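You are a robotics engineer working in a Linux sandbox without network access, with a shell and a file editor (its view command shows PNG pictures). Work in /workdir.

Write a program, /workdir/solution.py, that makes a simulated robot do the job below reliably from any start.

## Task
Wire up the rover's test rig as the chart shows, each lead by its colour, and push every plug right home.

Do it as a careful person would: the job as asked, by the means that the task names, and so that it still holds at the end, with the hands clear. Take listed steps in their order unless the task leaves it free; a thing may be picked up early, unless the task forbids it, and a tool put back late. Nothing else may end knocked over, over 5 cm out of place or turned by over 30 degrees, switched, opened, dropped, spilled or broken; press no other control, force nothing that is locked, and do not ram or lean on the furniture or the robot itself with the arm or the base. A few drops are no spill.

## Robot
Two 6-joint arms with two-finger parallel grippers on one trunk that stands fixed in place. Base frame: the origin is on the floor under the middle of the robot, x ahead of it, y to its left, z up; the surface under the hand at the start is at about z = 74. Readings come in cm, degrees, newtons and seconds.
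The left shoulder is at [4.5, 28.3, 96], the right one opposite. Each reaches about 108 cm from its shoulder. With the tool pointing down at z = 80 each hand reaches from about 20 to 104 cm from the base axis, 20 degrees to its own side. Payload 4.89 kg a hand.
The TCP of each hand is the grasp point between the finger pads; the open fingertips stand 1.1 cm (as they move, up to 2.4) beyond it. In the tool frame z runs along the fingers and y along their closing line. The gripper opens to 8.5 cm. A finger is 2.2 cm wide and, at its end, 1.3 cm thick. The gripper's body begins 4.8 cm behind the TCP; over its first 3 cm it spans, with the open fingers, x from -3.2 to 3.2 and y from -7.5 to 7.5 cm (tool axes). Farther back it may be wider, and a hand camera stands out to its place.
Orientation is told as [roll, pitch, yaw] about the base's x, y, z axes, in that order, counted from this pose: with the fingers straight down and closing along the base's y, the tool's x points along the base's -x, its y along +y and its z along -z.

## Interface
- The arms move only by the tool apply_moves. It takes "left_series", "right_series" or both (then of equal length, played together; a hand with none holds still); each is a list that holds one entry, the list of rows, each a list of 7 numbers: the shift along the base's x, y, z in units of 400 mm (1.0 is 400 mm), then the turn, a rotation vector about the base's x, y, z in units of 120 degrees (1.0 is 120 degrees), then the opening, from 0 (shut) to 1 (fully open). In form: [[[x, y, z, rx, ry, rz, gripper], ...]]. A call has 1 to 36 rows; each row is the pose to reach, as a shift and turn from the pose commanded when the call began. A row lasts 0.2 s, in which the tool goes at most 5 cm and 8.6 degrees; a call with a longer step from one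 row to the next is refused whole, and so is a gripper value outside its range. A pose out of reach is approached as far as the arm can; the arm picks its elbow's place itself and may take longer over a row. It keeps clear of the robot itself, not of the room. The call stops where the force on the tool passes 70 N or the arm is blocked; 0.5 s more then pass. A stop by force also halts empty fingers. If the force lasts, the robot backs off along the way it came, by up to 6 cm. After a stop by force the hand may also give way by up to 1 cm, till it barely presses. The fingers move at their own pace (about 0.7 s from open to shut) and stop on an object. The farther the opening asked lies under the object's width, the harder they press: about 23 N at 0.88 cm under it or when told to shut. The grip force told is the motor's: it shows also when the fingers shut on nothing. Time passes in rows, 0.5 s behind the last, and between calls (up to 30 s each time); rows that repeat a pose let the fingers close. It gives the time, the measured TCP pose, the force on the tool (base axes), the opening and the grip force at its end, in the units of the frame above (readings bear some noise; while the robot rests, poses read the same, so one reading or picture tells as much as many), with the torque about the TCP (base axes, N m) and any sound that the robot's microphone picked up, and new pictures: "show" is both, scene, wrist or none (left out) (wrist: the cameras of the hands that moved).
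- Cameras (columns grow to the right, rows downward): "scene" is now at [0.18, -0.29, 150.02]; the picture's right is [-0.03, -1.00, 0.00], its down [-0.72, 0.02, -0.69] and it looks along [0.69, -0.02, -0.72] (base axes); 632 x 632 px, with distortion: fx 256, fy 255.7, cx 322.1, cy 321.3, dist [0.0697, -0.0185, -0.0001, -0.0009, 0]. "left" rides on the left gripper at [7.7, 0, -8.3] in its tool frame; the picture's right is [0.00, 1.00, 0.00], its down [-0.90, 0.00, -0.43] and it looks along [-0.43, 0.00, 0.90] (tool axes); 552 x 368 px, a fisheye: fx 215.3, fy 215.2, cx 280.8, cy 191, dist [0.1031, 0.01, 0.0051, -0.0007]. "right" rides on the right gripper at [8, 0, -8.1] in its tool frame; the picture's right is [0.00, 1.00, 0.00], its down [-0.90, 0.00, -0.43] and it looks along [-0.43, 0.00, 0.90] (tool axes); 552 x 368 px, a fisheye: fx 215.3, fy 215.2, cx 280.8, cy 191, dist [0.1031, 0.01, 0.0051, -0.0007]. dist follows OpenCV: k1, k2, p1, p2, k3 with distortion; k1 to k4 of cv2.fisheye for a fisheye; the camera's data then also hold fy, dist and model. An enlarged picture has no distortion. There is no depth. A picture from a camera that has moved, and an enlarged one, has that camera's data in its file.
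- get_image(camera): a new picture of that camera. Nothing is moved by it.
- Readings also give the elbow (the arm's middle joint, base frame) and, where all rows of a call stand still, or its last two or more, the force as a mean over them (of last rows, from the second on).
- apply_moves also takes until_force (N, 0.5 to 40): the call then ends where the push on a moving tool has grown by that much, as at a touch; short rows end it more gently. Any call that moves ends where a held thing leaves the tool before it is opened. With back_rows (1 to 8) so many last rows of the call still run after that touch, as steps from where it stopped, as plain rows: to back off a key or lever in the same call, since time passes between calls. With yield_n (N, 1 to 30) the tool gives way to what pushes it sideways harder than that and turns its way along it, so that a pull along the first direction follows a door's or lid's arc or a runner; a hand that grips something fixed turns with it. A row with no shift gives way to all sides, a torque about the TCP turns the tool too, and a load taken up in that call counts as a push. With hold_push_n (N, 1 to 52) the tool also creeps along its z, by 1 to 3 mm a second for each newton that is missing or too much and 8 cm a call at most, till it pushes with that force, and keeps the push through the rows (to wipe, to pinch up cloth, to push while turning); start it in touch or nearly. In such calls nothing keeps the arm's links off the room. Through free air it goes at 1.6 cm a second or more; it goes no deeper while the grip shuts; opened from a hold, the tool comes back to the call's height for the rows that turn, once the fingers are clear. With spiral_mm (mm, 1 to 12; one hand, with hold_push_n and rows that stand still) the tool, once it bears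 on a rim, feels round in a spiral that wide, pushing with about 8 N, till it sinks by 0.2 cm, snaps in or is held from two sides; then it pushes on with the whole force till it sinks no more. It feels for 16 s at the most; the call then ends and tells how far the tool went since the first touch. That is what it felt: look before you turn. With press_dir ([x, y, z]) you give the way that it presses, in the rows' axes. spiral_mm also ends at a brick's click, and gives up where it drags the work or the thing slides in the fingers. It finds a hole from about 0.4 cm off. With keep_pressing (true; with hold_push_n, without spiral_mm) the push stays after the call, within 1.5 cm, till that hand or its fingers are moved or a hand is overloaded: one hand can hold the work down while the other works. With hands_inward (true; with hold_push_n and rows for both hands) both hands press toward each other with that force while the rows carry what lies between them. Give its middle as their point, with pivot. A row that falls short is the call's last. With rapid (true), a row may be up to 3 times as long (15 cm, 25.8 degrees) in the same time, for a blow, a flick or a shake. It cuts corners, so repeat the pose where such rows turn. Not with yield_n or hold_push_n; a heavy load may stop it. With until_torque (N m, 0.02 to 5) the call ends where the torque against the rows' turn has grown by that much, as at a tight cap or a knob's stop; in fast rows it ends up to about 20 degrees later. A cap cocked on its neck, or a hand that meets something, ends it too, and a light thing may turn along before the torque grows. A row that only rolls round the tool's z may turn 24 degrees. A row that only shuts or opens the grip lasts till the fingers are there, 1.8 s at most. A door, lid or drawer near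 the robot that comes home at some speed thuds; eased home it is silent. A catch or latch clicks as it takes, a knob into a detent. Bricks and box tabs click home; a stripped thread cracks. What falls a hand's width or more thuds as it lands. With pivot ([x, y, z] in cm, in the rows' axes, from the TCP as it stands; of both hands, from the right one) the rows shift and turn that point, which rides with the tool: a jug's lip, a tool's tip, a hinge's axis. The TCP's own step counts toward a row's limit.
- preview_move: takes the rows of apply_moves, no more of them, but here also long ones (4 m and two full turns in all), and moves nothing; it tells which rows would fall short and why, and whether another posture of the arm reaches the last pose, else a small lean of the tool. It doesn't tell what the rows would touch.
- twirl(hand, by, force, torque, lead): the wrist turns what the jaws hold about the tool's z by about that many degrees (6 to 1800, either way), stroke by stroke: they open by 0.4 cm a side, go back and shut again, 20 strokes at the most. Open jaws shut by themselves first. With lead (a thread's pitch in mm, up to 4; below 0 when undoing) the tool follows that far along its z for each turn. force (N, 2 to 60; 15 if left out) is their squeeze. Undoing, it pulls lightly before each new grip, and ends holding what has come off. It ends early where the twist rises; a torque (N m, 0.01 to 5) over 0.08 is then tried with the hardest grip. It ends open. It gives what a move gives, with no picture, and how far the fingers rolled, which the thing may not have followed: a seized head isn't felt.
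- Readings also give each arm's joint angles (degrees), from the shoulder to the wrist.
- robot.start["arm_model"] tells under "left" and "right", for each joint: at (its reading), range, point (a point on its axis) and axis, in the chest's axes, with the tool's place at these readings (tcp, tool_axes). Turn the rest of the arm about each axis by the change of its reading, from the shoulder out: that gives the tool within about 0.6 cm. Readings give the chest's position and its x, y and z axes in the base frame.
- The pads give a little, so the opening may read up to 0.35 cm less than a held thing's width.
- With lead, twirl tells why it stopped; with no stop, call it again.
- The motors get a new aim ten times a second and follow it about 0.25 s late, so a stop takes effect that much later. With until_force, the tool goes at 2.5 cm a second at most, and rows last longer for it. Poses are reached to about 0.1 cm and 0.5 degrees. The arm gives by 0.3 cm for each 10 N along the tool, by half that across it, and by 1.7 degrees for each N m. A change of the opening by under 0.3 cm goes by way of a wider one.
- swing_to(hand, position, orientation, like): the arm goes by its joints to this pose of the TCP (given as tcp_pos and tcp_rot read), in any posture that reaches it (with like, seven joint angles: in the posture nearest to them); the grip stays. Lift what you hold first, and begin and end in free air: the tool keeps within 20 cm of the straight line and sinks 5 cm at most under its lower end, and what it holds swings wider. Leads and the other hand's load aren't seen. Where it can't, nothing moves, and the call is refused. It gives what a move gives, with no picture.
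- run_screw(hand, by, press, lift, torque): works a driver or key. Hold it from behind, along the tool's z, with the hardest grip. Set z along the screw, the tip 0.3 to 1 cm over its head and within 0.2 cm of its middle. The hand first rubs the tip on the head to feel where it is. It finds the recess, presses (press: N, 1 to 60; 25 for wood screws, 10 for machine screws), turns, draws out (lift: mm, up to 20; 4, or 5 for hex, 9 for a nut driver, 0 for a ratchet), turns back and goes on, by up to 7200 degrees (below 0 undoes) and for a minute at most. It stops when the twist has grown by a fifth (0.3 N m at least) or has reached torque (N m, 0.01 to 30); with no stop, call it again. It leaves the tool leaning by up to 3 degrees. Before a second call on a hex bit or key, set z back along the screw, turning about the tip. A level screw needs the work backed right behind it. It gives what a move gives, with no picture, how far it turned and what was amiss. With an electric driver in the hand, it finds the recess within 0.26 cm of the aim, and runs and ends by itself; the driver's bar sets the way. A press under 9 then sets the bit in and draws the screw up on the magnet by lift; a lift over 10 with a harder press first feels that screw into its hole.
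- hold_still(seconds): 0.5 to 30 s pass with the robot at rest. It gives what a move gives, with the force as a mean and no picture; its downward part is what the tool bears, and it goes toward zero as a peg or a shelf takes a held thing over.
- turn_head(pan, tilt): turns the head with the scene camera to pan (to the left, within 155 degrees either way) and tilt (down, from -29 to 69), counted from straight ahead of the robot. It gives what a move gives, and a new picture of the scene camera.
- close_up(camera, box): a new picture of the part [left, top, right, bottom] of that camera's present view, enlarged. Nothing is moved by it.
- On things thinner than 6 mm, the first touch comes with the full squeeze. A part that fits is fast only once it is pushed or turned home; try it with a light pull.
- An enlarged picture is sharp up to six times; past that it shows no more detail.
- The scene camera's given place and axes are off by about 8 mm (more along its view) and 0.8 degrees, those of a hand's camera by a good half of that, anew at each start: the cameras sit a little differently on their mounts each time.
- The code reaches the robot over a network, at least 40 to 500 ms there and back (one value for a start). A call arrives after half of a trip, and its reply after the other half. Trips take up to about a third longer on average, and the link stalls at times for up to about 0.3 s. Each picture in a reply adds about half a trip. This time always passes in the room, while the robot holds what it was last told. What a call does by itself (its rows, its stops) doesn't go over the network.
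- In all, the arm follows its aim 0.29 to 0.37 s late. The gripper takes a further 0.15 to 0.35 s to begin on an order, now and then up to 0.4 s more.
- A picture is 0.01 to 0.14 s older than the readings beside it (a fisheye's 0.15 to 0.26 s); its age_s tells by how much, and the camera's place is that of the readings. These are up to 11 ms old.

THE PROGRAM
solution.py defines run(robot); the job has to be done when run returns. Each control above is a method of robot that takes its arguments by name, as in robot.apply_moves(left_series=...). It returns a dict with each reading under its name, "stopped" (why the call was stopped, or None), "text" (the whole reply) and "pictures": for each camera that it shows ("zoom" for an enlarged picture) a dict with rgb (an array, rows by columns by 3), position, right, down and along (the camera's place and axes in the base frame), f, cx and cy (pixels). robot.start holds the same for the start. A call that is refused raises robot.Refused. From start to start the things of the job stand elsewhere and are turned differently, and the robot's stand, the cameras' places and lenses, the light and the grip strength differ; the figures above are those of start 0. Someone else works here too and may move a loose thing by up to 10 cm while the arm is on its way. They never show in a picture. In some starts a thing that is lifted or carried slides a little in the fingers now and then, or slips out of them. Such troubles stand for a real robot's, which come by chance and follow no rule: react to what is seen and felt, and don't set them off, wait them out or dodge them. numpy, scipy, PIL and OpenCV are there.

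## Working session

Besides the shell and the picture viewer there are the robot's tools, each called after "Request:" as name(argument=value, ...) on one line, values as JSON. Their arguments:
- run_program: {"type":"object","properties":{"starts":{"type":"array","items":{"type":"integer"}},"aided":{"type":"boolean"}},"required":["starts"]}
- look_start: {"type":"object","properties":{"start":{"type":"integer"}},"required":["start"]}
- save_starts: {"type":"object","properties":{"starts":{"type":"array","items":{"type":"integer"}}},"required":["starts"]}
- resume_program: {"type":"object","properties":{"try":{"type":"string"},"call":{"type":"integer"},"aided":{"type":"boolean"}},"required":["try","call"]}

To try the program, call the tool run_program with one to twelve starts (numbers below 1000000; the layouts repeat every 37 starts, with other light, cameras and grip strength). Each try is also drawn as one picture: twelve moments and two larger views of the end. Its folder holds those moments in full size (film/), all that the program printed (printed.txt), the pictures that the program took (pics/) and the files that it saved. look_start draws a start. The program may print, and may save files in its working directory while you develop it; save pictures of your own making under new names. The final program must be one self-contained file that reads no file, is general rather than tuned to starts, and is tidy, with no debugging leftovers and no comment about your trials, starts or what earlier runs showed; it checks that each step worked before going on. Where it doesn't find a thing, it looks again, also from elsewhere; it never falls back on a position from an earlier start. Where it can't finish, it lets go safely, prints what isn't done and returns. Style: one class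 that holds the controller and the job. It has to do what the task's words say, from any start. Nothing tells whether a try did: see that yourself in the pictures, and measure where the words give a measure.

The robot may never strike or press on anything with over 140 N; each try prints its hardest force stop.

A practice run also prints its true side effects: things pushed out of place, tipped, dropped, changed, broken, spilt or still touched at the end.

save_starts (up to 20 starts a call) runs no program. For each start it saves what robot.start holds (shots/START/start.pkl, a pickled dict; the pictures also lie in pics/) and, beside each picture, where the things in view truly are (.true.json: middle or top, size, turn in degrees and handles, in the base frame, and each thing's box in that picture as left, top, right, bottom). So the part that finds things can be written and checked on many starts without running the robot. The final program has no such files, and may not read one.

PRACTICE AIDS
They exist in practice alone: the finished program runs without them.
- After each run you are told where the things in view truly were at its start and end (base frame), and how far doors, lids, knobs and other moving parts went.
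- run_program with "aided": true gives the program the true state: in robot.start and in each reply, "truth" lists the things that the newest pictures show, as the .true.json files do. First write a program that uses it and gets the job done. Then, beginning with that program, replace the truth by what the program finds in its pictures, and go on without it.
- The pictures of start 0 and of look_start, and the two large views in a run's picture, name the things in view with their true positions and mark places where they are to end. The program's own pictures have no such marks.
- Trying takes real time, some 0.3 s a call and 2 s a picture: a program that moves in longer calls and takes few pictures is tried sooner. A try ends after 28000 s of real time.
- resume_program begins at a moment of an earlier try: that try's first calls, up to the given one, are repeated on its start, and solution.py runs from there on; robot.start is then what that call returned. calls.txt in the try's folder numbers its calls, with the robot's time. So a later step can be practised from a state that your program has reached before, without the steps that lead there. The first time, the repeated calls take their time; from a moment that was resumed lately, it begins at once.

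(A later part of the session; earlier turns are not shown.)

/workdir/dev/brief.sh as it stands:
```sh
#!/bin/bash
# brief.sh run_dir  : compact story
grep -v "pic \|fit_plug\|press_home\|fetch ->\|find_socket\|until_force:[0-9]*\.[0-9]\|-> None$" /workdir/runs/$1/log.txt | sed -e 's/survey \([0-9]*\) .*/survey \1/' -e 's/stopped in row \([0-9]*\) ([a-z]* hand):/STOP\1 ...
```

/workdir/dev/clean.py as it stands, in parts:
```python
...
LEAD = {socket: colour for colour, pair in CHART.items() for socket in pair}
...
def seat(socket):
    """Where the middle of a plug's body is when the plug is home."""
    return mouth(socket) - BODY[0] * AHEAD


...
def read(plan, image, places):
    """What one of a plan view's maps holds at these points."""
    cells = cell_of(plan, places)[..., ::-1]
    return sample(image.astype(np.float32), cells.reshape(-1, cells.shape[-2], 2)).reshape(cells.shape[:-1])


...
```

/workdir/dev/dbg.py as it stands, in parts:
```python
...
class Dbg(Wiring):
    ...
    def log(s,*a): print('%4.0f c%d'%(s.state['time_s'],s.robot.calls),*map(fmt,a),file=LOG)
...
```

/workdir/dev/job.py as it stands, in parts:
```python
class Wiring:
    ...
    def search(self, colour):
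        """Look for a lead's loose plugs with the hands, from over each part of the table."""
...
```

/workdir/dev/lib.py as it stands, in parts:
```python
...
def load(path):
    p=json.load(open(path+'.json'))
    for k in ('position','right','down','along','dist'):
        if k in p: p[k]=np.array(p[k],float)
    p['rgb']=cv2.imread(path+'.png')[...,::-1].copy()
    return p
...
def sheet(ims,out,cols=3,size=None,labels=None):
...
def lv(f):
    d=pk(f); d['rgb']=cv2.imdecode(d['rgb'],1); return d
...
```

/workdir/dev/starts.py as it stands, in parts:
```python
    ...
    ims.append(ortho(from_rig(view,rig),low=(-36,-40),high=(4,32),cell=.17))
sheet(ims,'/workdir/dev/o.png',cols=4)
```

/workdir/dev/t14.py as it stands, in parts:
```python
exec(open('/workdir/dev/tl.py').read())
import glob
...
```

```bash
cd /workdir/dev; ./brief.sh 014_start7 220 | sed -n '/PLAN (POWER)/,$p' | head -24; echo; ./brief.sh 014_start10 220 | sed -n '/PLAN (CAM)/,$p' | head -22; grep "sight scene" ../runs/014_start{7,10}/log.txt | cut -c1-150
```

```text
 447 c238 PLAN (POWER) r[ -4.5 -25.5] y-6 s0.82 {RADIO unit:0.25}
 452 c240 hover right 14 r[ -4.54 -25.58] y-6 s0.92 err[ 0.07 0.04 -0.01] tyaw-6 tilt90 {} 
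 461 c246 pinch right [ -4.66 -25.57 0.65] R[ 0. -14. -6.3] 0.14 -> True 1.79 [ -5.19 -25.48 2.67]
 461 c247 refit ([-0.18 -0.01 2.13] R[ 0. 14. 0.]) err[ 0.11 -0.05 -0.12] tyaw-6 tilt90
 477 c253 refit ([-0.21 0. 2.14] R[ 0. 14. 0.]) err[ 0.16 0.06 -0.11] tyaw-0 tilt90
 477 c253 free_spot POWER 0 right 14 -> [ -7. -21. 0.65]
 477 c253 LAY_DOWN right [ -7. -21. 0.65] R[ -0.1 -14. 0.2]
 499 c259 survey 7
 499 c259 PLAN (POWER) r[ -5.62 -20.62] y9 s0.81 {RADIO unit:0.27}
 504 c261 hover right 14 r[ -5.77 -20.73] y9 s0.93 err[ 0.13 -0.02 -0.01] tyaw9 tilt90 {} 
 513 c267 pinch right [ -5.89 -20.75 0.65] R[ -0. -14. 8.9] 0.14 -> True 1.81 [ -6.36 -20.92 2.77]
 513 c268 refit ([-0.1 0.02 2.22] R[ 0. 14. 0.]) err[ 0.18 0.01 -0.11] tyaw9 tilt90
 527 c274 refit ([-0.09 0.03 2.22] R[ 0. 14. 0.]) err[ 0.18 0.05 -0.03] tyaw-0 tilt90
 527 c274 free_spot POWER 0 right 14 -> [ -7. -20. 0.65]
 527 c274 LAY_DOWN right [ -7. -20. 0.65] R[ 0.1 -14.5 -0.2]
 539 c276 mv r {until_force:3} ([ -7. -20. 2.78] R[ -0.3 -14.2 -0.2]) F [-0.1 -0.3 0.5] gap 1.81 STOP14 force
 548 c280 survey 7
 548 c280 PLAN (POWER) r[ -5.88 -19.88] y12 s0.82 {RADIO unit:0.26}
 554 c282 hover left 14 r[ -6.05 -19.85] y12 s0.91 err[ 0.04 0.06 -0.01] tyaw12 tilt90 {} 
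 563 c288 pinch left [ -6.17 -19.88 0.65] R[ 0. -14. 11.8] 0.14 -> True 1.79 [ -6.55 -19.94 2.68]
 563 c289 refit ([0.08 0.06 2.08] R[-0. 14. -0.]) err[-0.05 0.02 -0.11] tyaw12 tilt90
 576 c295 refit ([-0.01 0.07 2.1 ] R[-0. 14. -0.]) err[ 0.11 0.11 -0.1 ] tyaw-0 tilt90
 576 c295 free_spot POWER 0 left 14 -> [ -7. -19. 0.65]
 576 c295 LAY_DOWN left [ -7. -19. 0.65] R[ 0.1 -14.1 0.2]

 391 c219 PLAN (CAM) b[-8.25 22.25] y-3 s0.86 {}
 397 c221 hover right 14 b[-8.26 22.13] y-5 s0.92 err[ 0.15 -0.1 -0.01] tyaw-5 tilt90 {} 
 406 c227 pinch right [-8.37 22.14 0.65] R[ 0. -14. -5.4] 0.14 -> True 1.80 [-8.76 22.19 2.68]
 406 c228 refit ([-0. -0.06 2.1 ] R[-0. 14. -0.]) err[ 0.13 -0.05 -0.11] tyaw-5 tilt90
 422 c234 refit ([ 0. -0.06 2.09] R[-0. 14. -0.]) err[ 0.16 -0.07 -0.03] tyaw-0 tilt90
 422 c234 free_spot CAM 0 right 14 -> [-8. 22. 0.65]
 422 c234 LAY_DOWN right [-8. 22. 0.65] R[ -0.4 -13.7 0.2]
 437 c237 mv r {until_force:3} ([-8.02 22.14 2.7 ] R[ -0.7 -14. -0.1]) F [ 0.6 -0.4 -0.2] gap 1.80 STOP13 force
 448 c241 survey 7
 448 c241 PLAN (CAM) b[-7.12 22. ] y15 s0.85 {}
 454 c243 hover right 14 b[-7.08 22.08] y16 s0.91 err[ 0.12 -0.06 -0.01] tyaw16 tilt90 {} 
 463 c249 pinch right [-7.2 22.04 0.65] R[ 0. -14. 16.1] 0.14 -> True 1.79 [-7.6 21.9 2.7]
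 463 c250 refit ([-0.01 -0.03 2.12] R[-0. 14. 0.]) err[ 0.11 -0.03 -0.11] tyaw16 tilt90
 477 c255 refit ([-0.09 -0.07 2.14] R[-0. 14. 0.]) err[ 0.22 -0.08 -0.05] tyaw-0 tilt90
 477 c255 free_spot CAM 0 right 14 -> [-7. 22. 0.65]
 477 c255 LAY_DOWN right [-7. 22. 0.65] R[ -0.1 -13.9 -0.2]
 502 c262 survey 7
 502 c262 PLAN (CAM) b[-5.88 22. ] y18 s0.85 {}
 507 c264 hover left 14 b[-5.98 21.93] y18 s0.94 err[ 0.13 -0.01 -0.01] tyaw18 tilt90 {} 
 516 c270 pinch left [-6.09 21.89 0.65] R[ -0. -14. 18.1] 0.14 -> True 1.78 [-6.56 21.72 2.9 ]
 516 c271 refit ([-0.09 -0.09 2.35] R[-0. 14. -0.]) err[ 0.09 0.02 -0.11] tyaw18 tilt90
 530 c277 refit ([-0.11 -0.05 2.35] R[-0. 14. -0.]) err[ 0.17 -0.01 -0.12] tyaw-0 tilt90
../runs/014_start7/log.txt:  47 c30 sight scene True 10 [89.44 11.53 73.94  0.15] {left:[ 0.06 -0.1   0.11 -0.2   0.25  0.27] right:[-0.26 -0.1   0.27
../runs/014_start10/log.txt:  48 c30 sight scene True 6 [89.49 -8.51 73.94  0.09] {left:[-0.01  0.01  0.56 -0.35 -0.56  0.18] right:[-0.49 -0.24 -0.21
```

```bash
cd /workdir/dev; for s in 2 9 13 1; do grep -B1 "pinch.*False" ../runs/014_start$s/log.txt | sed -e 's/stopped in row \([0-9]*\) ([a-z]* hand):.*/STOP\1/' -e 's/  */ /g' | grep -v "^--" | cut -c1-170; echo; done; ./brief.sh 014_start1 200 | sed -n '/PLAN (GPS) /,$p' | head -42
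```

```text
 473 c231 mv l {until_force:4} ([-10.19 22.26 3.73] R[ 0.2 0. 11.1]) F [-0.1 0.4 0.2] gap 2.61 STOP2
 479 c233 pinch left [-10.23 22.26 0.65] R[ 0. 0. 11.] 0.48 -> False 2.61 [-10.2 22.16 12.01]
 585 c287 mv r {until_force:4} ([-11.93 -9.59 3.75] R[ 0.2 -0.1 -21.6]) F [-0.4 0. 0.4] gap 2.61 STOP3
 591 c289 pinch right [-11.95 -9.57 0.65] R[ 0. 0. -21.9] 0.48 -> False 2.61 [-11.87 -9.62 12.01]

 627 c321 mv l {until_force:3} ([-6.25 -9.51 6.09] R[0. 0. 0.8]) F [-0.7 -0.7 -0.1] gap 2.57 STOP7
 630 c322 pinch left [-6.27 -9.5 0.65] R[0. 0. 0.6] 0.48 -> False 2.57 [-6.21 -9.57 11.93]

 554 c287 mv r {until_force:4} ([ -7.56 -13.14 3.61] R[ 0.2 -0.4 8.5]) F [-1.7 1. 0.4] gap 2.62 STOP3
 560 c289 pinch right [ -7.54 -13.18 0.65] R[0. 0. 8.2] 0.48 -> False 2.61 [ -7.48 -13.18 11.98]
 576 c298 mv r {until_force:4} ([ -6.99 -12.62 3.58] R[-0.1 0. 14.3]) F [-0.3 0.4 0.1] gap 2.61 STOP7
 582 c300 pinch right [ -7.07 -12.59 0.65] R[ 0. 0. 14.] 0.14 -> False 2.61 [ -7.04 -12.77 12.01]

 590 c321 mv l {until_force:4} ([-2.03 3.3 5.45] R[0.1 0.3 0.2]) F [-0.1 1.1 0.2] gap 2.55 STOP8
 594 c323 pinch left [-2.03 3.32 2.97] R[0. 0. 0.] 2.47 -> False 2.55 [-2.03 3.32 12.08]
 605 c330 mv l {until_force:4} ([-2.32 3.29 5.36] R[ 0.1 -0.3 0.3]) F [-0.4 0.6 1.2] gap 2.55 STOP8
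 610 c332 pinch left [-2.22 3.36 2.91] R[0. 0. 0.] 2.41 -> False 2.55 [-2.41 3.46 11.97]
 620 c339 mv l {until_force:4} ([-2.22 3.27 5.5 ] R[-0.3 0. -0.3]) F [-0.7 0. 1.2] gap 2.55 STOP7
 625 c341 pinch left [-2.17 3.37 2.83] R[0. 0. 0.] 2.33 -> False 2.55 [-2.09 3.26 11.97]

 465 c252 PLAN (GPS) w[-5.62 4.25] y-6 s0.50 {}
 469 c254 hover left 0 w[-5.87 4.2 ] y-4 s0.42 err[-0.06 0.05 0.01] tyaw-4 tilt90 {blue:[2.79 0. ]} 
 469 c254 BRUSH left GPS R[ 0. 0. -3.8] [-5.99 4.21 0.65]
 469 c254 way [0.25 2. 0. ]
 481 c261 mv l {until_force:4} ([-6.01 4.28 3.72] R[-0.2 -0.4 -4. ]) F [0.4 0.8 0.4] gap 0.00 STOP7 force
 486 c265 brush -> True
 489 c267 pinch left [-5.99 4.21 0.65] R[ 0. 0. -3.8] 0.48 -> True 0.23 [-6.09 4.29 2.94]
 499 c271 survey 9
 499 c271 PLAN (GPS) w[-3.38 4.12] y-30 s0.48 {}
 504 c273 hover left 0 w[-3.61 4.12] y-30 s0.50 err[-1.2 0.81 0.01] tyaw-30 tilt90 {blue:[0.1 2.24]} hem
 504 c273 TOW left 0 GPS 
 513 c279 pinch left [-7.08 6.12 0.5 ] R[ 0. 0. -30.] 0.06 -> True 0.25 [-7.1 6.14 2.48]
 526 c284 survey 9
 526 c284 PLAN (GPS) w[-7. 6.12] y-21 s0.78 {}
 531 c286 hover left 0 w[-7.07 6.01] y-20 s0.85 err[0.03 0.06 0.01] tyaw-20 tilt90 {} 
 540 c292 pinch left [-7.19 6.05 0.65] R[ 0. 0. -20.2] 0.14 -> True 1.79 [-7.3 6.16 2.47]
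 540 c293 refit ([-0.28 0.04 1.82] R[0. 0. 0.]) err[ 0.09 0.06 -0.09] tyaw-20 tilt90
 549 c298 refit ([-0.26 0.07 1.82] R[0. 0. 0.]) err[ 0.04 0.04 -0.07] tyaw-0 tilt90
 558 c303 mv l {until_force:16} ([-1.65 7.51 4.62] R[0.2 0.2 0.1]) F [-13.99 2.56 2.4 ] gap 1.79 None heard: snap
 568 c308 survey 10
 568 c308 INSPECT GPS unit
 572 c310 inspect -> True
 572 c310 INSPECT CAMERA unit
 575 c312 inspect -> True
 575 c312 INSPECT GPS
 578 c314 inspect -> True
 578 c314 INSPECT CAM
 590 c321 mv l {until_force:4} ([-2.03 3.3 5.45] R[0.1 0.3 0.2]) F [-0.1 1.1 0.2] gap 2.55 STOP8 force
 594 c323 pinch left [-2.03 3.32 2.97] R[0. 0. 0.] 2.47 -> False 2.55 [-2.03 3.32 12.08]
 605 c330 mv l {until_force:4} ([-2.32 3.29 5.36] R[ 0.1 -0.3 0.3]) F [-0.4 0.6 1.2] gap 2.55 STOP8 force
 610 c332 pinch left [-2.22 3.36 2.91] R[0. 0. 0.] 2.41 -> False 2.55 [-2.41 3.46 11.97]
 620 c339 mv l {until_force:4} ([-2.22 3.27 5.5 ] R[-0.3 0. -0.3]) F [-0.7 0. 1.2] gap 2.55 STOP7 force
 625 c341 pinch left [-2.17 3.37 2.83] R[0. 0. 0.] 2.33 -> False 2.55 [-2.09 3.26 11.97]
 625 c341 inspect -> False
 625 c341 INSPECT RADIO
 634 c347 mv l {until_force:4} ([-2.06 -0.02 5.19] R[ 0. -0.1 0.1]) F [-0.1 -1. 0.6] gap 2.55 STOP7 force
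 636 c348 pinch left [-1.95 -0.06 2.9 ] R[0. 0. 0.] 2.40 -> True 1.81 [-2.08 -0.02 5.21]
 639 c350 mv l {until_force:20} ([-1.95 -0.09 5.22] R[0.4 0.4 0.1]) F [-1.6 -0.09 0.7 ] gap 1.81 STOP8 force
 647 c354 inspect -> True
 647 c354 INSPECT DRIVE
 665 c363 pinch right [-1.82 -3.77 3.01] R[0. 0. 0.] 2.51 -> True 1.81 [-1.85 -3.89 4.82]
 688 c377 pinch right [-1.96 -3.73 2.94] R[0. 0. 0.] 2.44 -> True 1.77 [-2.14 -3.79 4.88]
```

```bash
cd /workdir/dev; cat tl.py; cat > hov.py <<'E'
exec(open('/workdir/dev/tl.py').read())
import glob
ims=[];L=[]
for a in sys.argv[1:]:
    r,ns=a.split(':')
    for n in ns.split(','):
        f=glob.glob('/workdir/runs/%s/%03d_*.pkl'%(r,int(n)))[0]; v=lv(f)
        im=v['rgb']; k=380/max(im.shape[:2]); ims.append(np.clip(cv2.resize(im,None,fx=k,fy=k,interpolation=cv2.INTER_AREA)*1.3,0,255).astype(np.uint8)); L.append(r[4:].replace('start','s')+' '+f.split('/')[-1][:-4])
sheet(ims,'/workdir/dev/o.png',cols=5,labels=L)
E
python3 hov.py 014_start1:38,40,42,43 014_start2:34,36,45,47 014_start9:44,46 014_start13:41,43 014_start7:56,57,58
```

```text
import sys; sys.path.insert(0,'/workdir/dev')
from lib import pk,lv,files,sheet
exec(open('/workdir/dev/head.py').read()); exec(open('/workdir/dev/see.py').read())
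np.set_printoptions(precision=2,suppress=True,linewidth=200)
def old(f):
    v=lv(f); rig=v['rig']-[0,0,2.9,0]; w=from_rig(v,rig); R=turn(yaw=rig[3])
    w['plugs']=[]
    for t in v['truth'] or []:
        if t['name'].endswith(' plug'):
            c=t['name'].split()[0]; y=t['yaw']+90
            w['plugs'].append(dict(colour=c,yaw=y-rig[3],place=(np.array(t['centre'])+turn(yaw=y)[:,0]*(0.5-TIP[c]/2)-rig[:3])@R,t=t))
    w['tcp']={h:((p-rig[:3])@R,R.T@A) for h,(p,A) in v['tcp'].items()}
    return w
RGB={'white':(255,255,255),'blue':(60,110,255),'yellow':(255,230,0),'green':(0,220,60),'red':(255,40,40)}
def tintim(plan): return np.clip(sum(plan['tint'][c][...,None]*np.array(RGB[c]) for c in RGB),0,255).astype(np.uint8)
def drawplug(im,plan,p,col=(255,0,255),k=1):
    R=turn(yaw=p['yaw']); q=cell_of(plan,p['place']+np.array([[-1.5,-.9,.65],[1.5,-.9,.65],[2.3,0,.65],[1.5,.9,.65],[-1.5,.9,.65]])@R.T)
    cv2.polylines(im,[np.int32(np.round(((q[:,::-1]+.5)*k-.5)*16))],True,col,1,cv2.LINE_AA,4)
def drawfit(v,p,col=(255,0,255),gain=1.5):
    im=np.clip(v['rgb']*gain,0,255).astype(np.uint8); e=plug_edges(); A=p['axes']
    core=p['place']+e[:,:3]@A.T; n=np.cross(e[:,3:6]@A.T,core-v['position']); n*=(np.sign((n*(e[:,6:9]@A.T)).sum(-1))/np.linalg.norm(n,axis=-1))[:,None]
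    for q in project(v,core+n*e[:,9:]): cv2.circle(im,tuple(np.int32(q*16)),24,col,-1,cv2.LINE_AA,4)
    return im
```

View /workdir/dev/o.png

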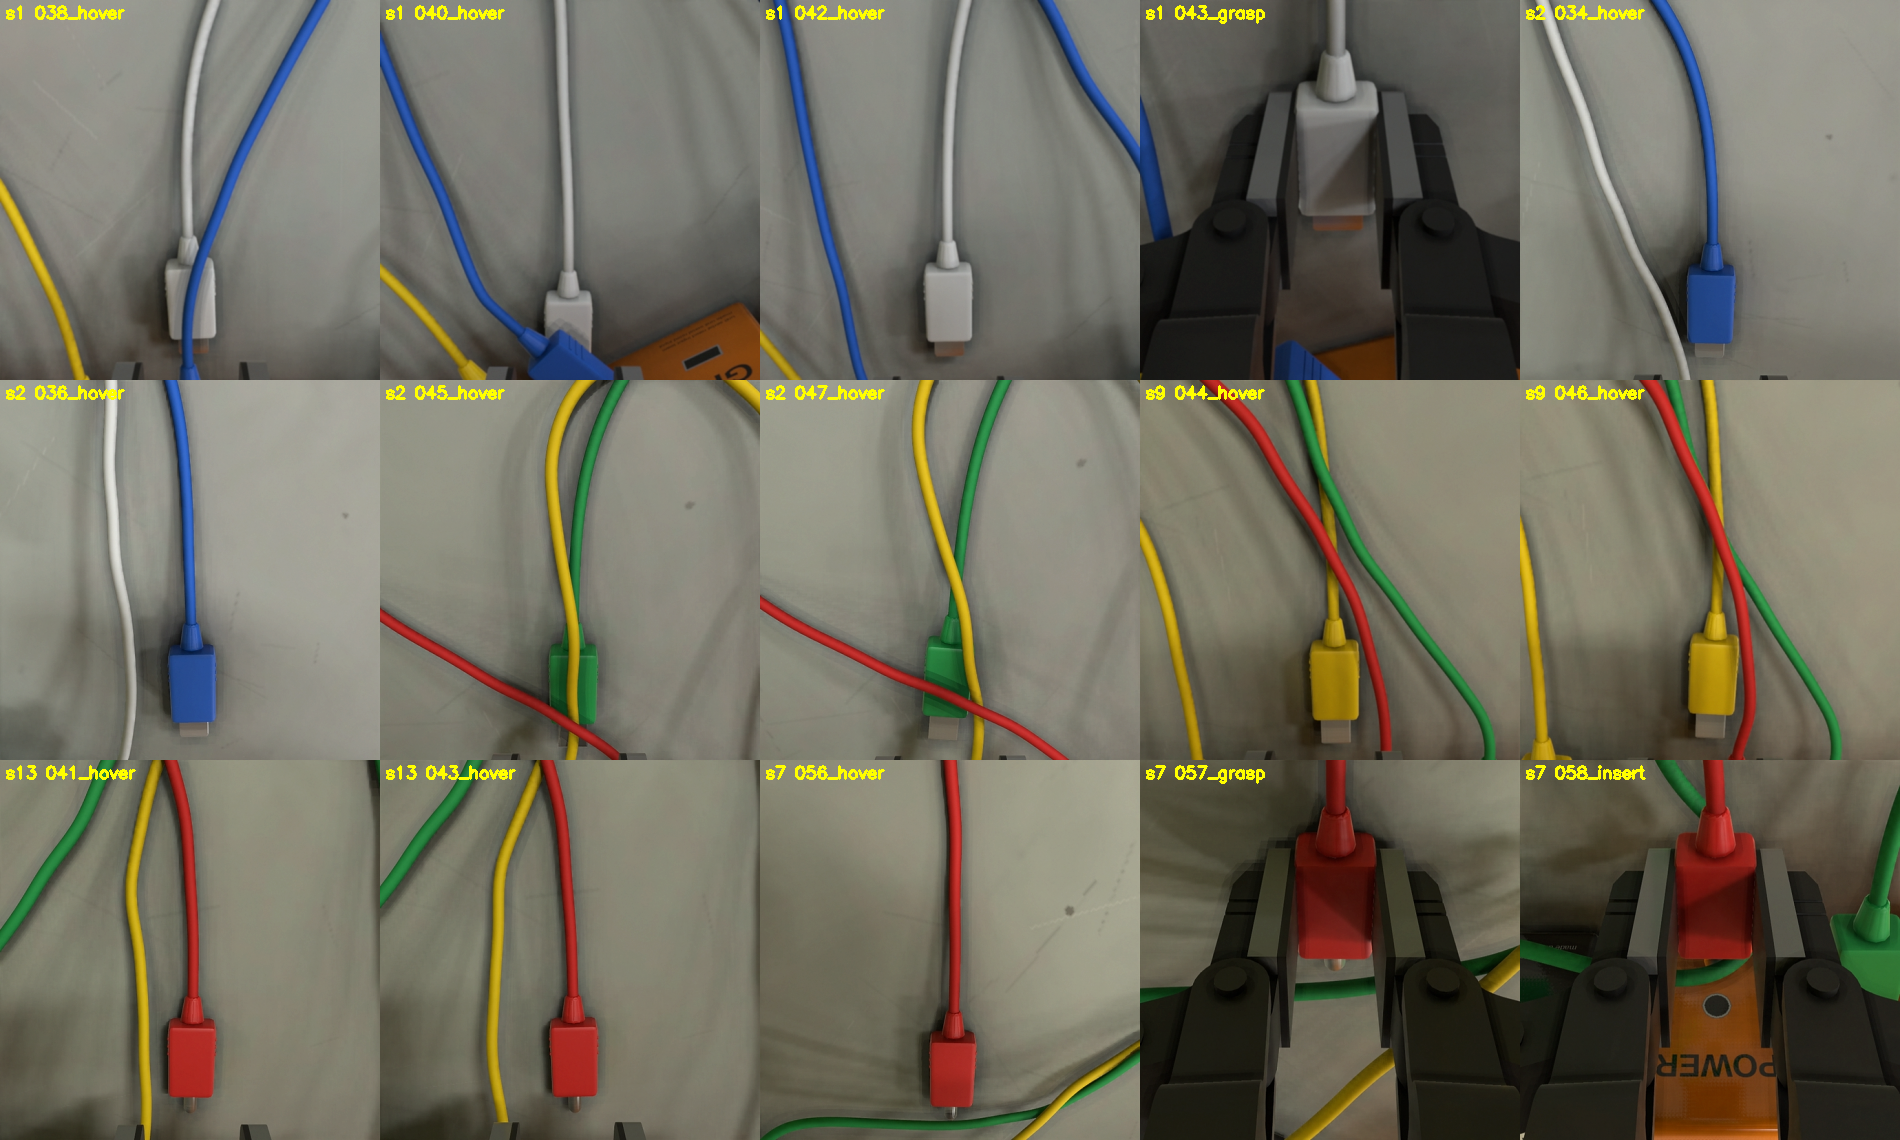

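```bash
cd /workdir/dev; cat > t15.py <<'E'
exec(open('/workdir/dev/tl.py').read())
import glob,re
for d in sorted(glob.glob('/workdir/runs/%s_start*'%sys.argv[1])):
    L=open(d+'/log.txt').read().split('\n'); cur=None; out=[]
    for i,l in enumerate(L):
        m=re.search(r'INSPECT (.*)',l)
        if m: cur=m.group(1)
        m=re.search(r'pic (\d+) inspect',l)
        if m:
            v=lv(d+'/%03d_inspect.pkl'%int(m.group(1))); f=re.search(r'fit([\d.]+) \[(.*)\]',L[i+1]); ch=np.array(f.group(2).split(),float)
            T=[t for t in v['plugs'] if t['colour']==LEAD[cur]]
            t=min(T,key=lambda t:np.linalg.norm(t['place']-seat(cur))) if T else None
            e=t['place']-seat(cur) if t else np.zeros(3)
            out.append((cur,float(f.group(1)),ch[0],ch[4],ch[5],e[0],t['score']-90 if t else 0,t['yaw'] if t else 0))
    A=np.array([o[1:] for o in out]); print(d[-8:],'n',len(out),'minfit %.2f'%A[:,0].min(),'depth med %.2f true med %.2f'%(np.median(A[:,1]),np.median(A[:,4])))
    for o in out:
        if o[1]<.5 or o[2]<-.13 or max(abs(o[3]),abs(o[4]))>3.5 or o[5]<np.median(A[:,4])-.12: print('    %-12s fit %.2f depth %.2f pitch %.1f yaw %.1f | true dx %.2f tilt %.0f yaw %.0f'%o)
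E
python3 t15.py 014
```

```text
4_start1 n 25 minfit 0.72 depth med -0.09 true med -0.04
    CAM          fit 0.72 depth -0.39 pitch 2.4 yaw 15.8 | true dx -0.21 tilt 1 yaw 17
    CAM          fit 0.73 depth -0.57 pitch -1.0 yaw 14.6 | true dx -0.21 tilt 5 yaw 16
    CAM          fit 0.75 depth -0.51 pitch -2.3 yaw 13.8 | true dx -0.31 tilt 6 yaw 15
    RADIO        fit 0.94 depth -0.25 pitch 0.7 yaw 2.8 | true dx -0.02 tilt 3 yaw 2
    RADIO        fit 0.89 depth -0.15 pitch 1.1 yaw 0.3 | true dx -0.02 tilt 2 yaw -0
    DRIVE        fit 0.73 depth -0.12 pitch 4.7 yaw -0.2 | true dx -0.04 tilt 0 yaw -0
    DRIVE        fit 0.76 depth -0.26 pitch 2.6 yaw -0.2 | true dx -0.04 tilt 3 yaw -0
    DRIVE        fit 0.78 depth -0.23 pitch 2.3 yaw 0.3 | true dx -0.04 tilt 3 yaw -0
    POWER        fit 0.92 depth -0.12 pitch 1.1 yaw 0.1 | true dx -0.20 tilt 0 yaw -0
    POWER        fit 0.92 depth -0.12 pitch 1.2 yaw 0.1 | true dx -0.20 tilt 0 yaw -0
    DRIVER unit  fit 0.90 depth -0.15 pitch 0.9 yaw -1.0 | true dx -0.11 tilt 2 yaw -0
_start10 n 10 minfit 0.79 depth med 0.03 true med -0.03
_start12 n 10 minfit 0.67 depth med 0.02 true med 0.01
    DRIVE        fit 0.73 depth -0.07 pitch 4.5 yaw 0.9 | true dx -0.00 tilt -1 yaw 1
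_start13 n 11 minfit 0.74 depth med 0.02 true med -0.07
    GPS          fit 0.88 depth -0.26 pitch -1.5 yaw -9.1 | true dx -0.19 tilt 4 yaw -9
_start15 n 10 minfit 0.85 depth med -0.01 true med 0.03
_start19 n 10 minfit 0.70 depth med 0.03 true med -0.04
4_start2 n 11 minfit 0.83 depth med -0.02 true med -0.02
    RADIO        fit 0.96 depth -0.15 pitch 1.7 yaw 0.5 | true dx -0.00 tilt 0 yaw -0
    DRIVE        fit 0.91 depth -0.17 pitch 3.0 yaw 0.4 | true dx -0.02 tilt 0 yaw -0
    DRIVE        fit 0.89 depth -0.17 pitch 1.4 yaw 0.3 | true dx -0.02 tilt 3 yaw -0
    POWER        fit 0.92 depth -0.15 pitch 1.6 yaw -0.2 | true dx -0.18 tilt -1 yaw -0
4_start3 n 20 minfit 0.71 depth med -0.01 true med -0.01
    CAM          fit 0.78 depth -0.09 pitch 4.8 yaw -12.2 | true dx -0.17 tilt -5 yaw -12
    CAM          fit 0.77 depth -0.15 pitch 4.7 yaw -12.1 | true dx -0.17 tilt -4 yaw -12
    CAM          fit 0.76 depth -0.10 pitch 4.4 yaw -12.2 | true dx -0.17 tilt -4 yaw -12
    RADIO        fit 0.94 depth -0.65 pitch -1.6 yaw 8.3 | true dx -0.48 tilt 4 yaw 7
4_start7 n 22 minfit 0.78 depth med -0.01 true med -0.00
    POWER        fit 0.88 depth -0.46 pitch 0.5 yaw 1.0 | true dx -0.26 tilt 3 yaw 1
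    POWER        fit 0.88 depth -0.47 pitch 0.3 yaw 1.1 | true dx -0.26 tilt 4 yaw 1
    POWER        fit 0.89 depth -0.47 pitch 0.1 yaw 1.0 | true dx -0.26 tilt 3 yaw 1
    DRIVER unit  fit 0.90 depth -0.10 pitch 1.1 yaw -6.4 | true dx -0.05 tilt 0 yaw -6
    DRIVER unit  fit 0.90 depth -0.15 pitch 2.9 yaw -3.1 | true dx -0.05 tilt 0 yaw -3
4_start9 n 11 minfit 0.72 depth med -0.02 true med 0.03
    POWER        fit 0.91 depth -0.18 pitch 2.0 yaw -4.0 | true dx -0.11 tilt 0 yaw -3
```

```bash
cd /workdir; ls shots | head -30 | tr '\n' ' '; python3 - <<'E'
import json,glob
for s in (1,2,7,15,19,9):
    f=glob.glob('shots/%d/pics/*scene*.true.json'%s)
    if not f: continue
    T=json.load(open(f[0])); T=T if isinstance(T,list) else T.get('things',T)
    print(s,[(t['name'][0],t.get('size')) for t in T if 'plug' in t['name']])
print([t for t in T if 'red plug' in t['name']][0])
E
grep -h "" /dev/null; for r in 011 012 014; do for d in runs/${r}_start*; do echo -n "$d "; grep END $d/log.txt | grep -o "(r \[[^)]*)" | tr '\n' ' '; echo; done; done
```

```text
0 1 10 11 12 13 14 15 16 17 18 19 2 3 4 5 6 7 8 9 1 [('w', [1.8, 1.3, 4.9]), ('w', [1.8, 1.3, 4.9]), ('b', [1.8, 1.3, 4.9]), ('b', [1.8, 1.3, 4.9]), ('y', [1.8, 1.3, 5.3]), ('y', [1.8, 1.3, 5.3]), ('g', [1.8, 1.3, 5.3]), ('g', [1.8, 1.3, 5.3]), ('r', [1.8, 1.3, 5.0]), ('r', [1.8, 1.3, 5.0])]
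2 [('w', [1.8, 1.3, 4.9]), ('w', [1.8, 1.3, 4.9]), ('b', [1.8, 1.3, 4.9]), ('b', [1.8, 1.3, 4.9]), ('y', [1.8, 1.3, 5.3]), ('y', [1.8, 1.3, 5.3]), ('g', [1.8, 1.3, 5.3]), ('g', [1.8, 1.3, 5.3]), ('r', [1.8, 1.3, 5.0]), ('r', [1.8, 1.3, 5.0])]
7 [('w', [1.8, 1.3, 4.9]), ('w', [1.8, 1.3, 4.9]), ('b', [1.8, 1.3, 4.9]), ('b', [1.8, 1.3, 4.9]), ('y', [1.8, 1.3, 5.3]), ('y', [1.8, 1.3, 5.3]), ('g', [1.8, 1.3, 5.3]), ('g', [1.8, 1.3, 5.3]), ('r', [1.8, 1.3, 5.0]), ('r', [1.8, 1.3, 5.0])]
15 [('w', [1.8, 1.3, 4.9]), ('w', [1.8, 1.3, 4.9]), ('b', [1.8, 1.3, 4.9]), ('b', [1.8, 1.3, 4.9]), ('y', [1.8, 1.3, 5.3]), ('y', [1.8, 1.3, 5.3]), ('g', [1.8, 1.3, 5.3]), ('g', [1.8, 1.3, 5.3]), ('r', [1.8, 1.3, 5.0]), ('r', [1.8, 1.3, 5.0])]
19 [('w', [1.8, 1.3, 4.9]), ('w', [1.8, 1.3, 4.9]), ('b', [1.8, 1.3, 4.9]), ('b', [1.8, 1.3, 4.9]), ('y', [1.8, 1.3, 5.3]), ('y', [1.8, 1.3, 5.3]), ('g', [1.8, 1.3, 5.3]), ('g', [1.8, 1.3, 5.3]), ('r', [1.8, 1.3, 5.0]), ('r', [1.8, 1.3, 5.0])]
9 [('w', [1.8, 1.3, 4.9]), ('w', [1.8, 1.3, 4.9]), ('b', [1.8, 1.3, 4.9]), ('b', [1.8, 1.3, 4.9]), ('y', [1.8, 1.3, 5.3]), ('y', [1.8, 1.3, 5.3]), ('g', [1.8, 1.3, 5.3]), ('g', [1.8, 1.3, 5.3]), ('r', [1.8, 1.3, 5.0]), ('r', [1.8, 1.3, 5.0])]
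{'name': 'red plug', 'centre': [69.0, -19.8, 74.6], 'size': [1.8, 1.3, 5.0], 'yaw': -80.0, 'tilt': 90, 'foot_top_z': [74.0, 75.3], 'box': [339, 306, 345, 315]}
runs/011_start0 (r [-1.49 -7.61  2.8 ] 0 90) (r [ -1.47 -30.51   2.9 ] 0 88) 
runs/011_start10 (r [-1.54 -7.66  2.82] 0 90) (r [ -1.68 -30.56   2.82] 0 90) 
runs/011_start11 (r [-1.47 -7.7   2.86] 0 90) (r [ -1.59 -30.6    2.86] 0 90) 
runs/011_start13 (r [-1.59 -7.58  2.94] 0 88) (r [ -1.42 -30.48   2.84] 0 90) 
runs/011_start15 (r [-1.43 -7.67  2.85] 0 90) (r [ -1.44 -30.57   2.85] 0 89) 
runs/011_start3 (r [ -1.58 -30.6    2.86] 0 90) (r [-1.47 -7.7   2.86] 2 89) 
runs/011_start5 (r [-1.47 -7.69  2.84] 0 90) (r [ -1.55 -30.59   2.84] 0 89) 
runs/011_start7 (r [-1.47 -7.64  2.82] 0 90) (r [ -1.51 -30.54   2.82] 0 91) 
runs/012_start1 (r [-1.49 -7.65  2.84] 0 90) (r [ -1.57 -30.55   2.84] 0 89) 
runs/012_start10 (r [-1.48 -7.57  2.82] 0 90) (r [ -1.52 -30.47   2.82] 0 90) 
runs/012_start12 (r [ -9.89 -22.56   1.49] -84 65) (r [ -1.51 -30.58   2.79] 0 90) 
runs/012_start13 (r [-1.6  -7.56  2.69] 0 94) (r [ -1.44 -30.46   2.79] 0 90) 
runs/012_start15 (r [-1.43 -7.7   2.88] 0 89) (r [ -1.45 -30.6    2.88] 0 90) 
runs/012_start19 (r [-1.5  -7.6   2.81] 0 90) (r [ -1.51 -30.5    2.81] 0 90) 
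runs/012_start2 (r [-1.44 -7.57  2.86] 0 90) (r [ -1.47 -30.47   2.86] 0 91) 
runs/012_start3 (r [-1.49 -7.7   2.83] 1 89) (r [ -1.7  -30.6    2.93] 0 88) 
runs/012_start7 (r [-1.49 -7.62  2.88] 0 90) (r [ -1.55 -30.52   2.88] 0 90) 
runs/012_start9 (r [-1.46 -7.66  2.85] 0 90) (r [ -1.49 -30.56   2.85] 0 90) 
runs/014_start1 (r [-1.7  -7.66  2.84] 0 90) (r [ -1.6  -30.56   2.84] 0 90) 
runs/014_start10 (r [-1.5  -7.59  2.86] 0 90) (r [ -1.53 -30.39   2.86] -1 90) 
runs/014_start12 (r [ -1.71 -23.81   0.81] -52 85) (r [ -1.53 -30.61   2.81] 0 90) 
runs/014_start13 (r [-1.49 -7.56  2.82] 0 89) (r [ -1.43 -30.46   2.82] 0 91) 
runs/014_start15 (r [-1.42 -7.7   2.85] 0 90) (r [ -1.39 -30.6    2.85] 0 90) 
runs/014_start19 (r [-1.49 -7.61  2.83] 0 90) (r [ -1.48 -30.51   2.83] 0 90) 
runs/014_start2 (r [-1.68 -7.6   2.87] 0 89) (r [ -1.55 -30.5    2.87] -1 90) 
runs/014_start3 (r [-1.46 -7.69  2.8 ] 1 90) (r [ -1.56 -30.59   2.8 ] 0 90) 
runs/014_start7 (r [-1.86 -7.82  2.76] 4 92) (r [ -1.52 -30.52   2.86] 0 90) 
runs/014_start9 (r [-1.41 -7.62  2.85] 0 91) (r [ -1.39 -30.52   2.85] -1 90) 
```

```bash
cd /workdir; python3 - <<'E'
import glob,re,numpy as np,collections
D=collections.defaultdict(list)
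for d in sorted(glob.glob('runs/01[124]_start*')):
    L=[l for l in open(d+'/log.txt') if ' END ' in l]
    if not L: continue
    P=[(m.group(1),np.array(m.group(2).split(),float),m.group(3),m.group(4)) for m in re.finditer(r'\((\w) \[([^\]]*)\] (-?\d+) (\d+)\)',L[0])]
    P=[p for p in P if p[1][2]>2.5]; med=np.median([p[1][0] for p in P])
    for p in P:
        D[p[0]].append(round(p[1][0]-med,1))
        if p[1][0]-med<-.13: print(d,p)
for c in D: print(c,sorted(collections.Counter(D[c]).items()))
E
for s in 1 2 15; do grep -A14 "PLAN (POWER)" runs/014_start$s/log.txt | grep "mv\|press_home\|refit\|find_socket" | sed -e 's/stopped in row \([0-9]*\) ([a-z]* hand):/STOP\1/' -e 's/the force on the tool changed by as much as was asked; the comm[a-z ]*/force/' -e 's/  */ /g' | cut -c1-200; echo; done
```

```text
runs/011_start10 ('r', array([ -1.68, -30.56,   2.82]), '0', '90')
runs/011_start13 ('w', array([-1.89,  7.71,  2.64]), '-4', '95')
runs/012_start15 ('w', array([-1.66,  7.6 ,  2.88]), '0', '90')
runs/012_start3 ('r', array([ -1.7 , -30.6 ,   2.93]), '0', '88')
runs/014_start1 ('r', array([-1.7 , -7.66,  2.84]), '0', '90')
runs/014_start2 ('r', array([-1.68, -7.6 ,  2.87]), '0', '89')
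runs/014_start3 ('b', array([-1.67,  4.1 ,  3.  ]), '-12', '86')
runs/014_start7 ('r', array([-1.86, -7.82,  2.76]), '4', '92')
w [(np.float64(-0.3), 1), (np.float64(-0.2), 1), (np.float64(-0.1), 3), (np.float64(-0.0), 39), (np.float64(0.1), 11)]
b [(np.float64(-0.2), 1), (np.float64(-0.0), 44), (np.float64(0.1), 7)]
y [(np.float64(-0.1), 10), (np.float64(0.0), 43), (np.float64(0.1), 2)]
g [(np.float64(-0.1), 14), (np.float64(0.0), 30), (np.float64(0.1), 10)]
r [(np.float64(-0.4), 1), (np.float64(-0.2), 3), (np.float64(-0.1), 8), (np.float64(-0.0), 30), (np.float64(0.1), 11), (np.float64(0.2), 1)]
 286 c159 refit ([-0.06 0.11 1.82] R[0. 0. 0.]) err[ 0.16 0.08 -0.09] tyaw-9 tilt90
 301 c165 refit ([-0.09 0.06 1.82] R[-0. 0. 0.]) err[ 0.18 0.06 -0.03] tyaw-0 tilt90
 301 c165 find_socket [ 0. 0.02 -0.02]
 307 c168 mv r {until_force:16} ([-1.67 -7.65 4.6 ] R[-0.3 0. -0.2]) F [-0.41 -3.3 0.8 ] gap 1.80 STOP12 force

 270 c135 refit ([-0.07 -0.01 1.84] R[0. 0. 0.]) err[ 0.15 0.02 -0.12] tyaw25 tilt90
 286 c141 refit ([-0.08 -0.01 1.84] R[-0. 0. 0.]) err[ 0.2 0.04 -0.1 ] tyaw1 tilt91
 286 c141 find_socket [0. 0.02 0.03]
 295 c145 mv r {until_force:16} ([-1.63 -7.62 4.65] R[ 0. 0.3 -0.1]) F [ 0.5 -1.3 -0.5] gap 1.80 STOP12 force

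 276 c158 refit ([-0.2 0.04 2.01] R[0. 0. 0.]) err[ 0.08 0.06 -0.1 ] tyaw-9 tilt90
 292 c164 refit ([-0.23 0.05 2.01] R[0. 0. 0.]) err[ 0.15 0.01 -0.08] tyaw-1 tilt90
 292 c164 find_socket [0. 0.01 0.05]
 300 c169 mv r {until_force:16} ([-1.55 -7.65 4.84] R[-0.2 0.8 -0. ]) F [-9.6 -1.61 -1.5 ] gap 1.80 None heard: snap
```

```bash
cd /workdir; python3 - <<'E'
import glob,re
sh=lambda l: re.sub(r' +',' ',re.sub(r'stopped in row (\d+) \(\w+ hand\): the force on the tool changed by as much as was asked; the comm[a-z ]*',r'STOP\1',l)).strip()[:190]
n=0
for d in sorted(glob.glob('runs/01[124]_start*')):
    T=open(d+'/log.txt').read()
    for blk in re.split(r'(?=^.*PLAN )',T,flags=re.M):
        if 'fetch -> True' in blk or 'press_home' in blk:
            blk=blk.split('survey')[0]
            n+=1
            if 'snap' not in blk and 'press_home' in blk:
                print(d,sh(blk.split('\n')[0])[:60])
                for l in blk.split('\n'):
                    if ' mv ' in l or 'press_home' in l: print('     ',sh(l))
print(n)
E
```

```text
runs/012_start15 1094 c586 PLAN (GPS None) w[-6.62 8.62] y0 s0.82 {}
      1125 c605 mv r {until_force:16} ([-1.53 7.57 4.67] R[ 0.2 0.5 -0.5]) F [-13.7 -2.78 1.3 ] gap 1.79 None
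      1126 c606 mv r {until_force:6.30} ([-1.5 7.57 4.68] R[ 0.1 0.5 -0.5]) F [-1.3 -0.3 0.6] gap 1.79 STOP5
      1132 c609 press_home right -> None 4.99 [-1.51 7.52 10.91]
runs/012_start9 450 c230 PLAN (RADIO None) y[-17.75 3.88] y54 s0.78 {}
      488 c250 mv l {until_force:16} ([-2.01 -0.06 4.28] R[-0.1 2.6 -0.1]) F [-0.1 0.4 -2.6] gap 1.82 STOP12
      491 c251 mv l {until_force:19.90} ([-2.01 -0.06 4.29] R[-0.1 2.7 -0.1]) F [-1.4 -0.1 -3.2] gap 1.82 STOP8
      499 c256 press_home left -> None 4.96 [-1.93 -0.16 10.93]
runs/014_start1 321 c175 PLAN (CAM) b[-9.38 21.75] y-6 s0.85 {GPS:0.99}
      359 c195 mv l {until_force:16} ([-1.59 3.76 4.61] R[ 0.1 0.2 -0.3]) F [-1.2 0. -0.7] gap 1.78 STOP12
      361 c196 mv l {until_force:18.80} ([-1.57 3.74 4.62] R[-0.1 0.3 0.2]) F [-0.11 -1.3 0.5 ] gap 1.78 STOP7
      367 c198 press_home left -> None 2.54 [-1.64 3.8 12.04]
runs/014_start2 254 c126 PLAN (POWER) r[-14. -21.62] y24 s0.81 {}
      295 c145 mv r {until_force:16} ([-1.63 -7.62 4.65] R[ 0. 0.3 -0.1]) F [ 0.5 -1.3 -0.5] gap 1.80 STOP12
      298 c146 mv r {until_force:20} ([-1.62 -7.61 4.65] R[-0. 0.2 -0.2]) F [-1.3 -1. -2.8] gap 1.80 STOP8
      305 c149 press_home right -> None 2.55 [-1.64 -7.61 12.01]
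runs/014_start7 730 c370 PLAN (POWER) r[-10.75 -17.88] y39 s0.83 {}
      767 c390 mv l {until_force:16} ([-2.2 -7.65 4.87] R[ 0.4 -6.8 0.1]) F [ 2.11 2.49 -1.2 ] gap 1.79 STOP12
      770 c391 mv l {until_force:20} ([-2.15 -7.66 4.89] R[ 0.3 -6.3 0.5]) F [-1.9 1. 0.3] gap 1.79 STOP9
      775 c393 press_home left -> None 2.59 [-2.19 -7.56 12. ]
287
```

```bash
cd /workdir; python3 - <<'E'
import glob,re
sh=lambda l: re.sub(r' +',' ',re.sub(r'stopped in row (\d+) \(\w+ hand\): the force on the tool changed by as much as was asked; the comm[a-z ]*',r'STOP\1',l)).strip()[:170]
for d,k in (('014_start1','POWER'),('011_start10','12 V unit'),('012_start3','12 V unit'),('014_start1','DRIVER unit'),('014_start15','12 V unit'),('014_start15','RADIO'),('014_start15','CAM')):
    T=open('runs/'+d+'/log.txt').read()
    for blk in re.split(r'(?=^.*PLAN )',T,flags=re.M):
        blk=blk.split('survey')[0]
        if re.search(r'PLAN \(+%s[ )]'%k,blk) and 'press_home' in blk and not (k in('RADIO','CAM') and 'unit' in blk[:40]):
            print(d,sh(blk.split('\n')[0])[:60])
            for l in blk.split('\n'):
                if ' mv ' in l or 'press_home' in l: print('     ',sh(l))
E
grep -n "" runs/014_start2/calls.txt | sed -n 144,150p | cut -c1-400
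```

```text
014_start1 272 c150 PLAN (POWER) r[-11.62 -23.88] y-9 s0.84 {}
      307 c168 mv r {until_force:16} ([-1.67 -7.65 4.6 ] R[-0.3 0. -0.2]) F [-0.41 -3.3 0.8 ] gap 1.80 STOP12
      309 c169 mv r {until_force:19.59} ([-1.64 -7.67 4.61] R[-0.2 0.4 0.2]) F [-0.21 -1.3 -3. ] gap 1.80 STOP8: snap
      318 c173 press_home right -> None 2.54 [-1.5 -7.71 11.8 ]
012_start3 512 c261 PLAN (12 V unit None) r[-10.62 -32.88] y-36 s0.85 {
      544 c279 mv r {until_force:16} ([ -2.35 -30.59 4.72] R[-0.1 0.1 0.1]) F [-0.3 -0.1 -4.8] gap 1.80 STOP8
      555 c286 mv r {hold_push_n:17 spiral_mm:5} ([ -1.5 -30.55 4.77] R[-0.4 1.8 0. ]) F [-1. 0.61 -0.4 ] gap 1.80 stopped in row 3 (right hand): it sank and bears again, or is
      558 c287 mv r {until_force:19.00} ([ -1.49 -30.55 4.79] R[-0.4 2.4 -0.1]) F [-1.4 -0.19 0. ] gap 1.80 STOP8
      563 c290 press_home right -> None 5.02 [ -1.42 -30.6 11.15]
014_start1 226 c126 PLAN (DRIVER unit) g[-8.75 -8.38] y-3 s0.83 {}
      261 c144 mv r {until_force:16} ([ -1.47 -22.54 4.66] R[-0.1 1. -0.3]) F [-11.1 -0.56 2.4 ] gap 1.81 None heard: snap
      262 c145 mv r {until_force:8.90} ([ -1.48 -22.54 4.65] R[-0.1 0.8 -0.3]) F [-3.4 -0.49 -0.1 ] gap 1.81 STOP4
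      269 c148 press_home right -> None 2.56 [ -1.51 -22.51 12.03]
014_start15 87 c54 PLAN (12 V unit) r[-14.12 -31.38] y-9 s0.80 {}
      119 c71 mv r {until_force:16} ([ -1.41 -30.55 4.6 ] R[-0.1 0.5 0.1]) F [-9. -1.81 1.2 ] gap 1.79 None heard: snap
      120 c72 mv r {until_force:11.00} ([ -1.41 -30.55 4.6 ] R[-0.2 0.5 0.1]) F [-1.5 -0.8 -0.6] gap 1.79 STOP6
      126 c74 press_home right -> None 2.55 [ -1.32 -30.55 11.94]
014_start15 129 c76 PLAN (RADIO) y[ -5.5 -15. ] y-12 s0.77 {GPS:0.39}
      165 c96 mv r {until_force:16} ([-1.58 -0.05 4.76] R[ 0. 0.6 -0.1]) F [-10. -0.61 -0.3 ] gap 1.82 None heard: snap
      167 c97 mv r {until_force:10.00} ([-1.58 -0.06 4.76] R[ 0.1 0.4 -0. ]) F [-0.8 -0.2 -1. ] gap 1.82 STOP5
      172 c99 press_home right -> None 2.56 [-1.56 -0.07 12.04]
014_start15 311 c174 PLAN (CAM) b[-6.12 15.12] y6 s0.86 {GPS unit:0.28 G
      346 c193 mv r {until_force:16} ([-1.41 3.77 4.73] R[ 0.1 0.5 -0.2]) F [-9.9 -2.01 -0.6 ] gap 1.82 None heard: snap
      347 c194 mv r {until_force:10.10} ([-1.41 3.77 4.72] R[ 0.2 0.4 -0.1]) F [-2.5 -1. -0.4] gap 1.82 STOP5
      353 c196 press_home right -> None 2.57 [-1.39 3.85 12.03]
144:144 291.7 s apply_moves
145:145 295.2 s apply_moves
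146:146 297.5 s apply_moves
147:147 298.9 s apply_moves
148:148 300.4 s apply_moves
149:149 304.7 s apply_moves
150:150 308.2 s apply_moves
```

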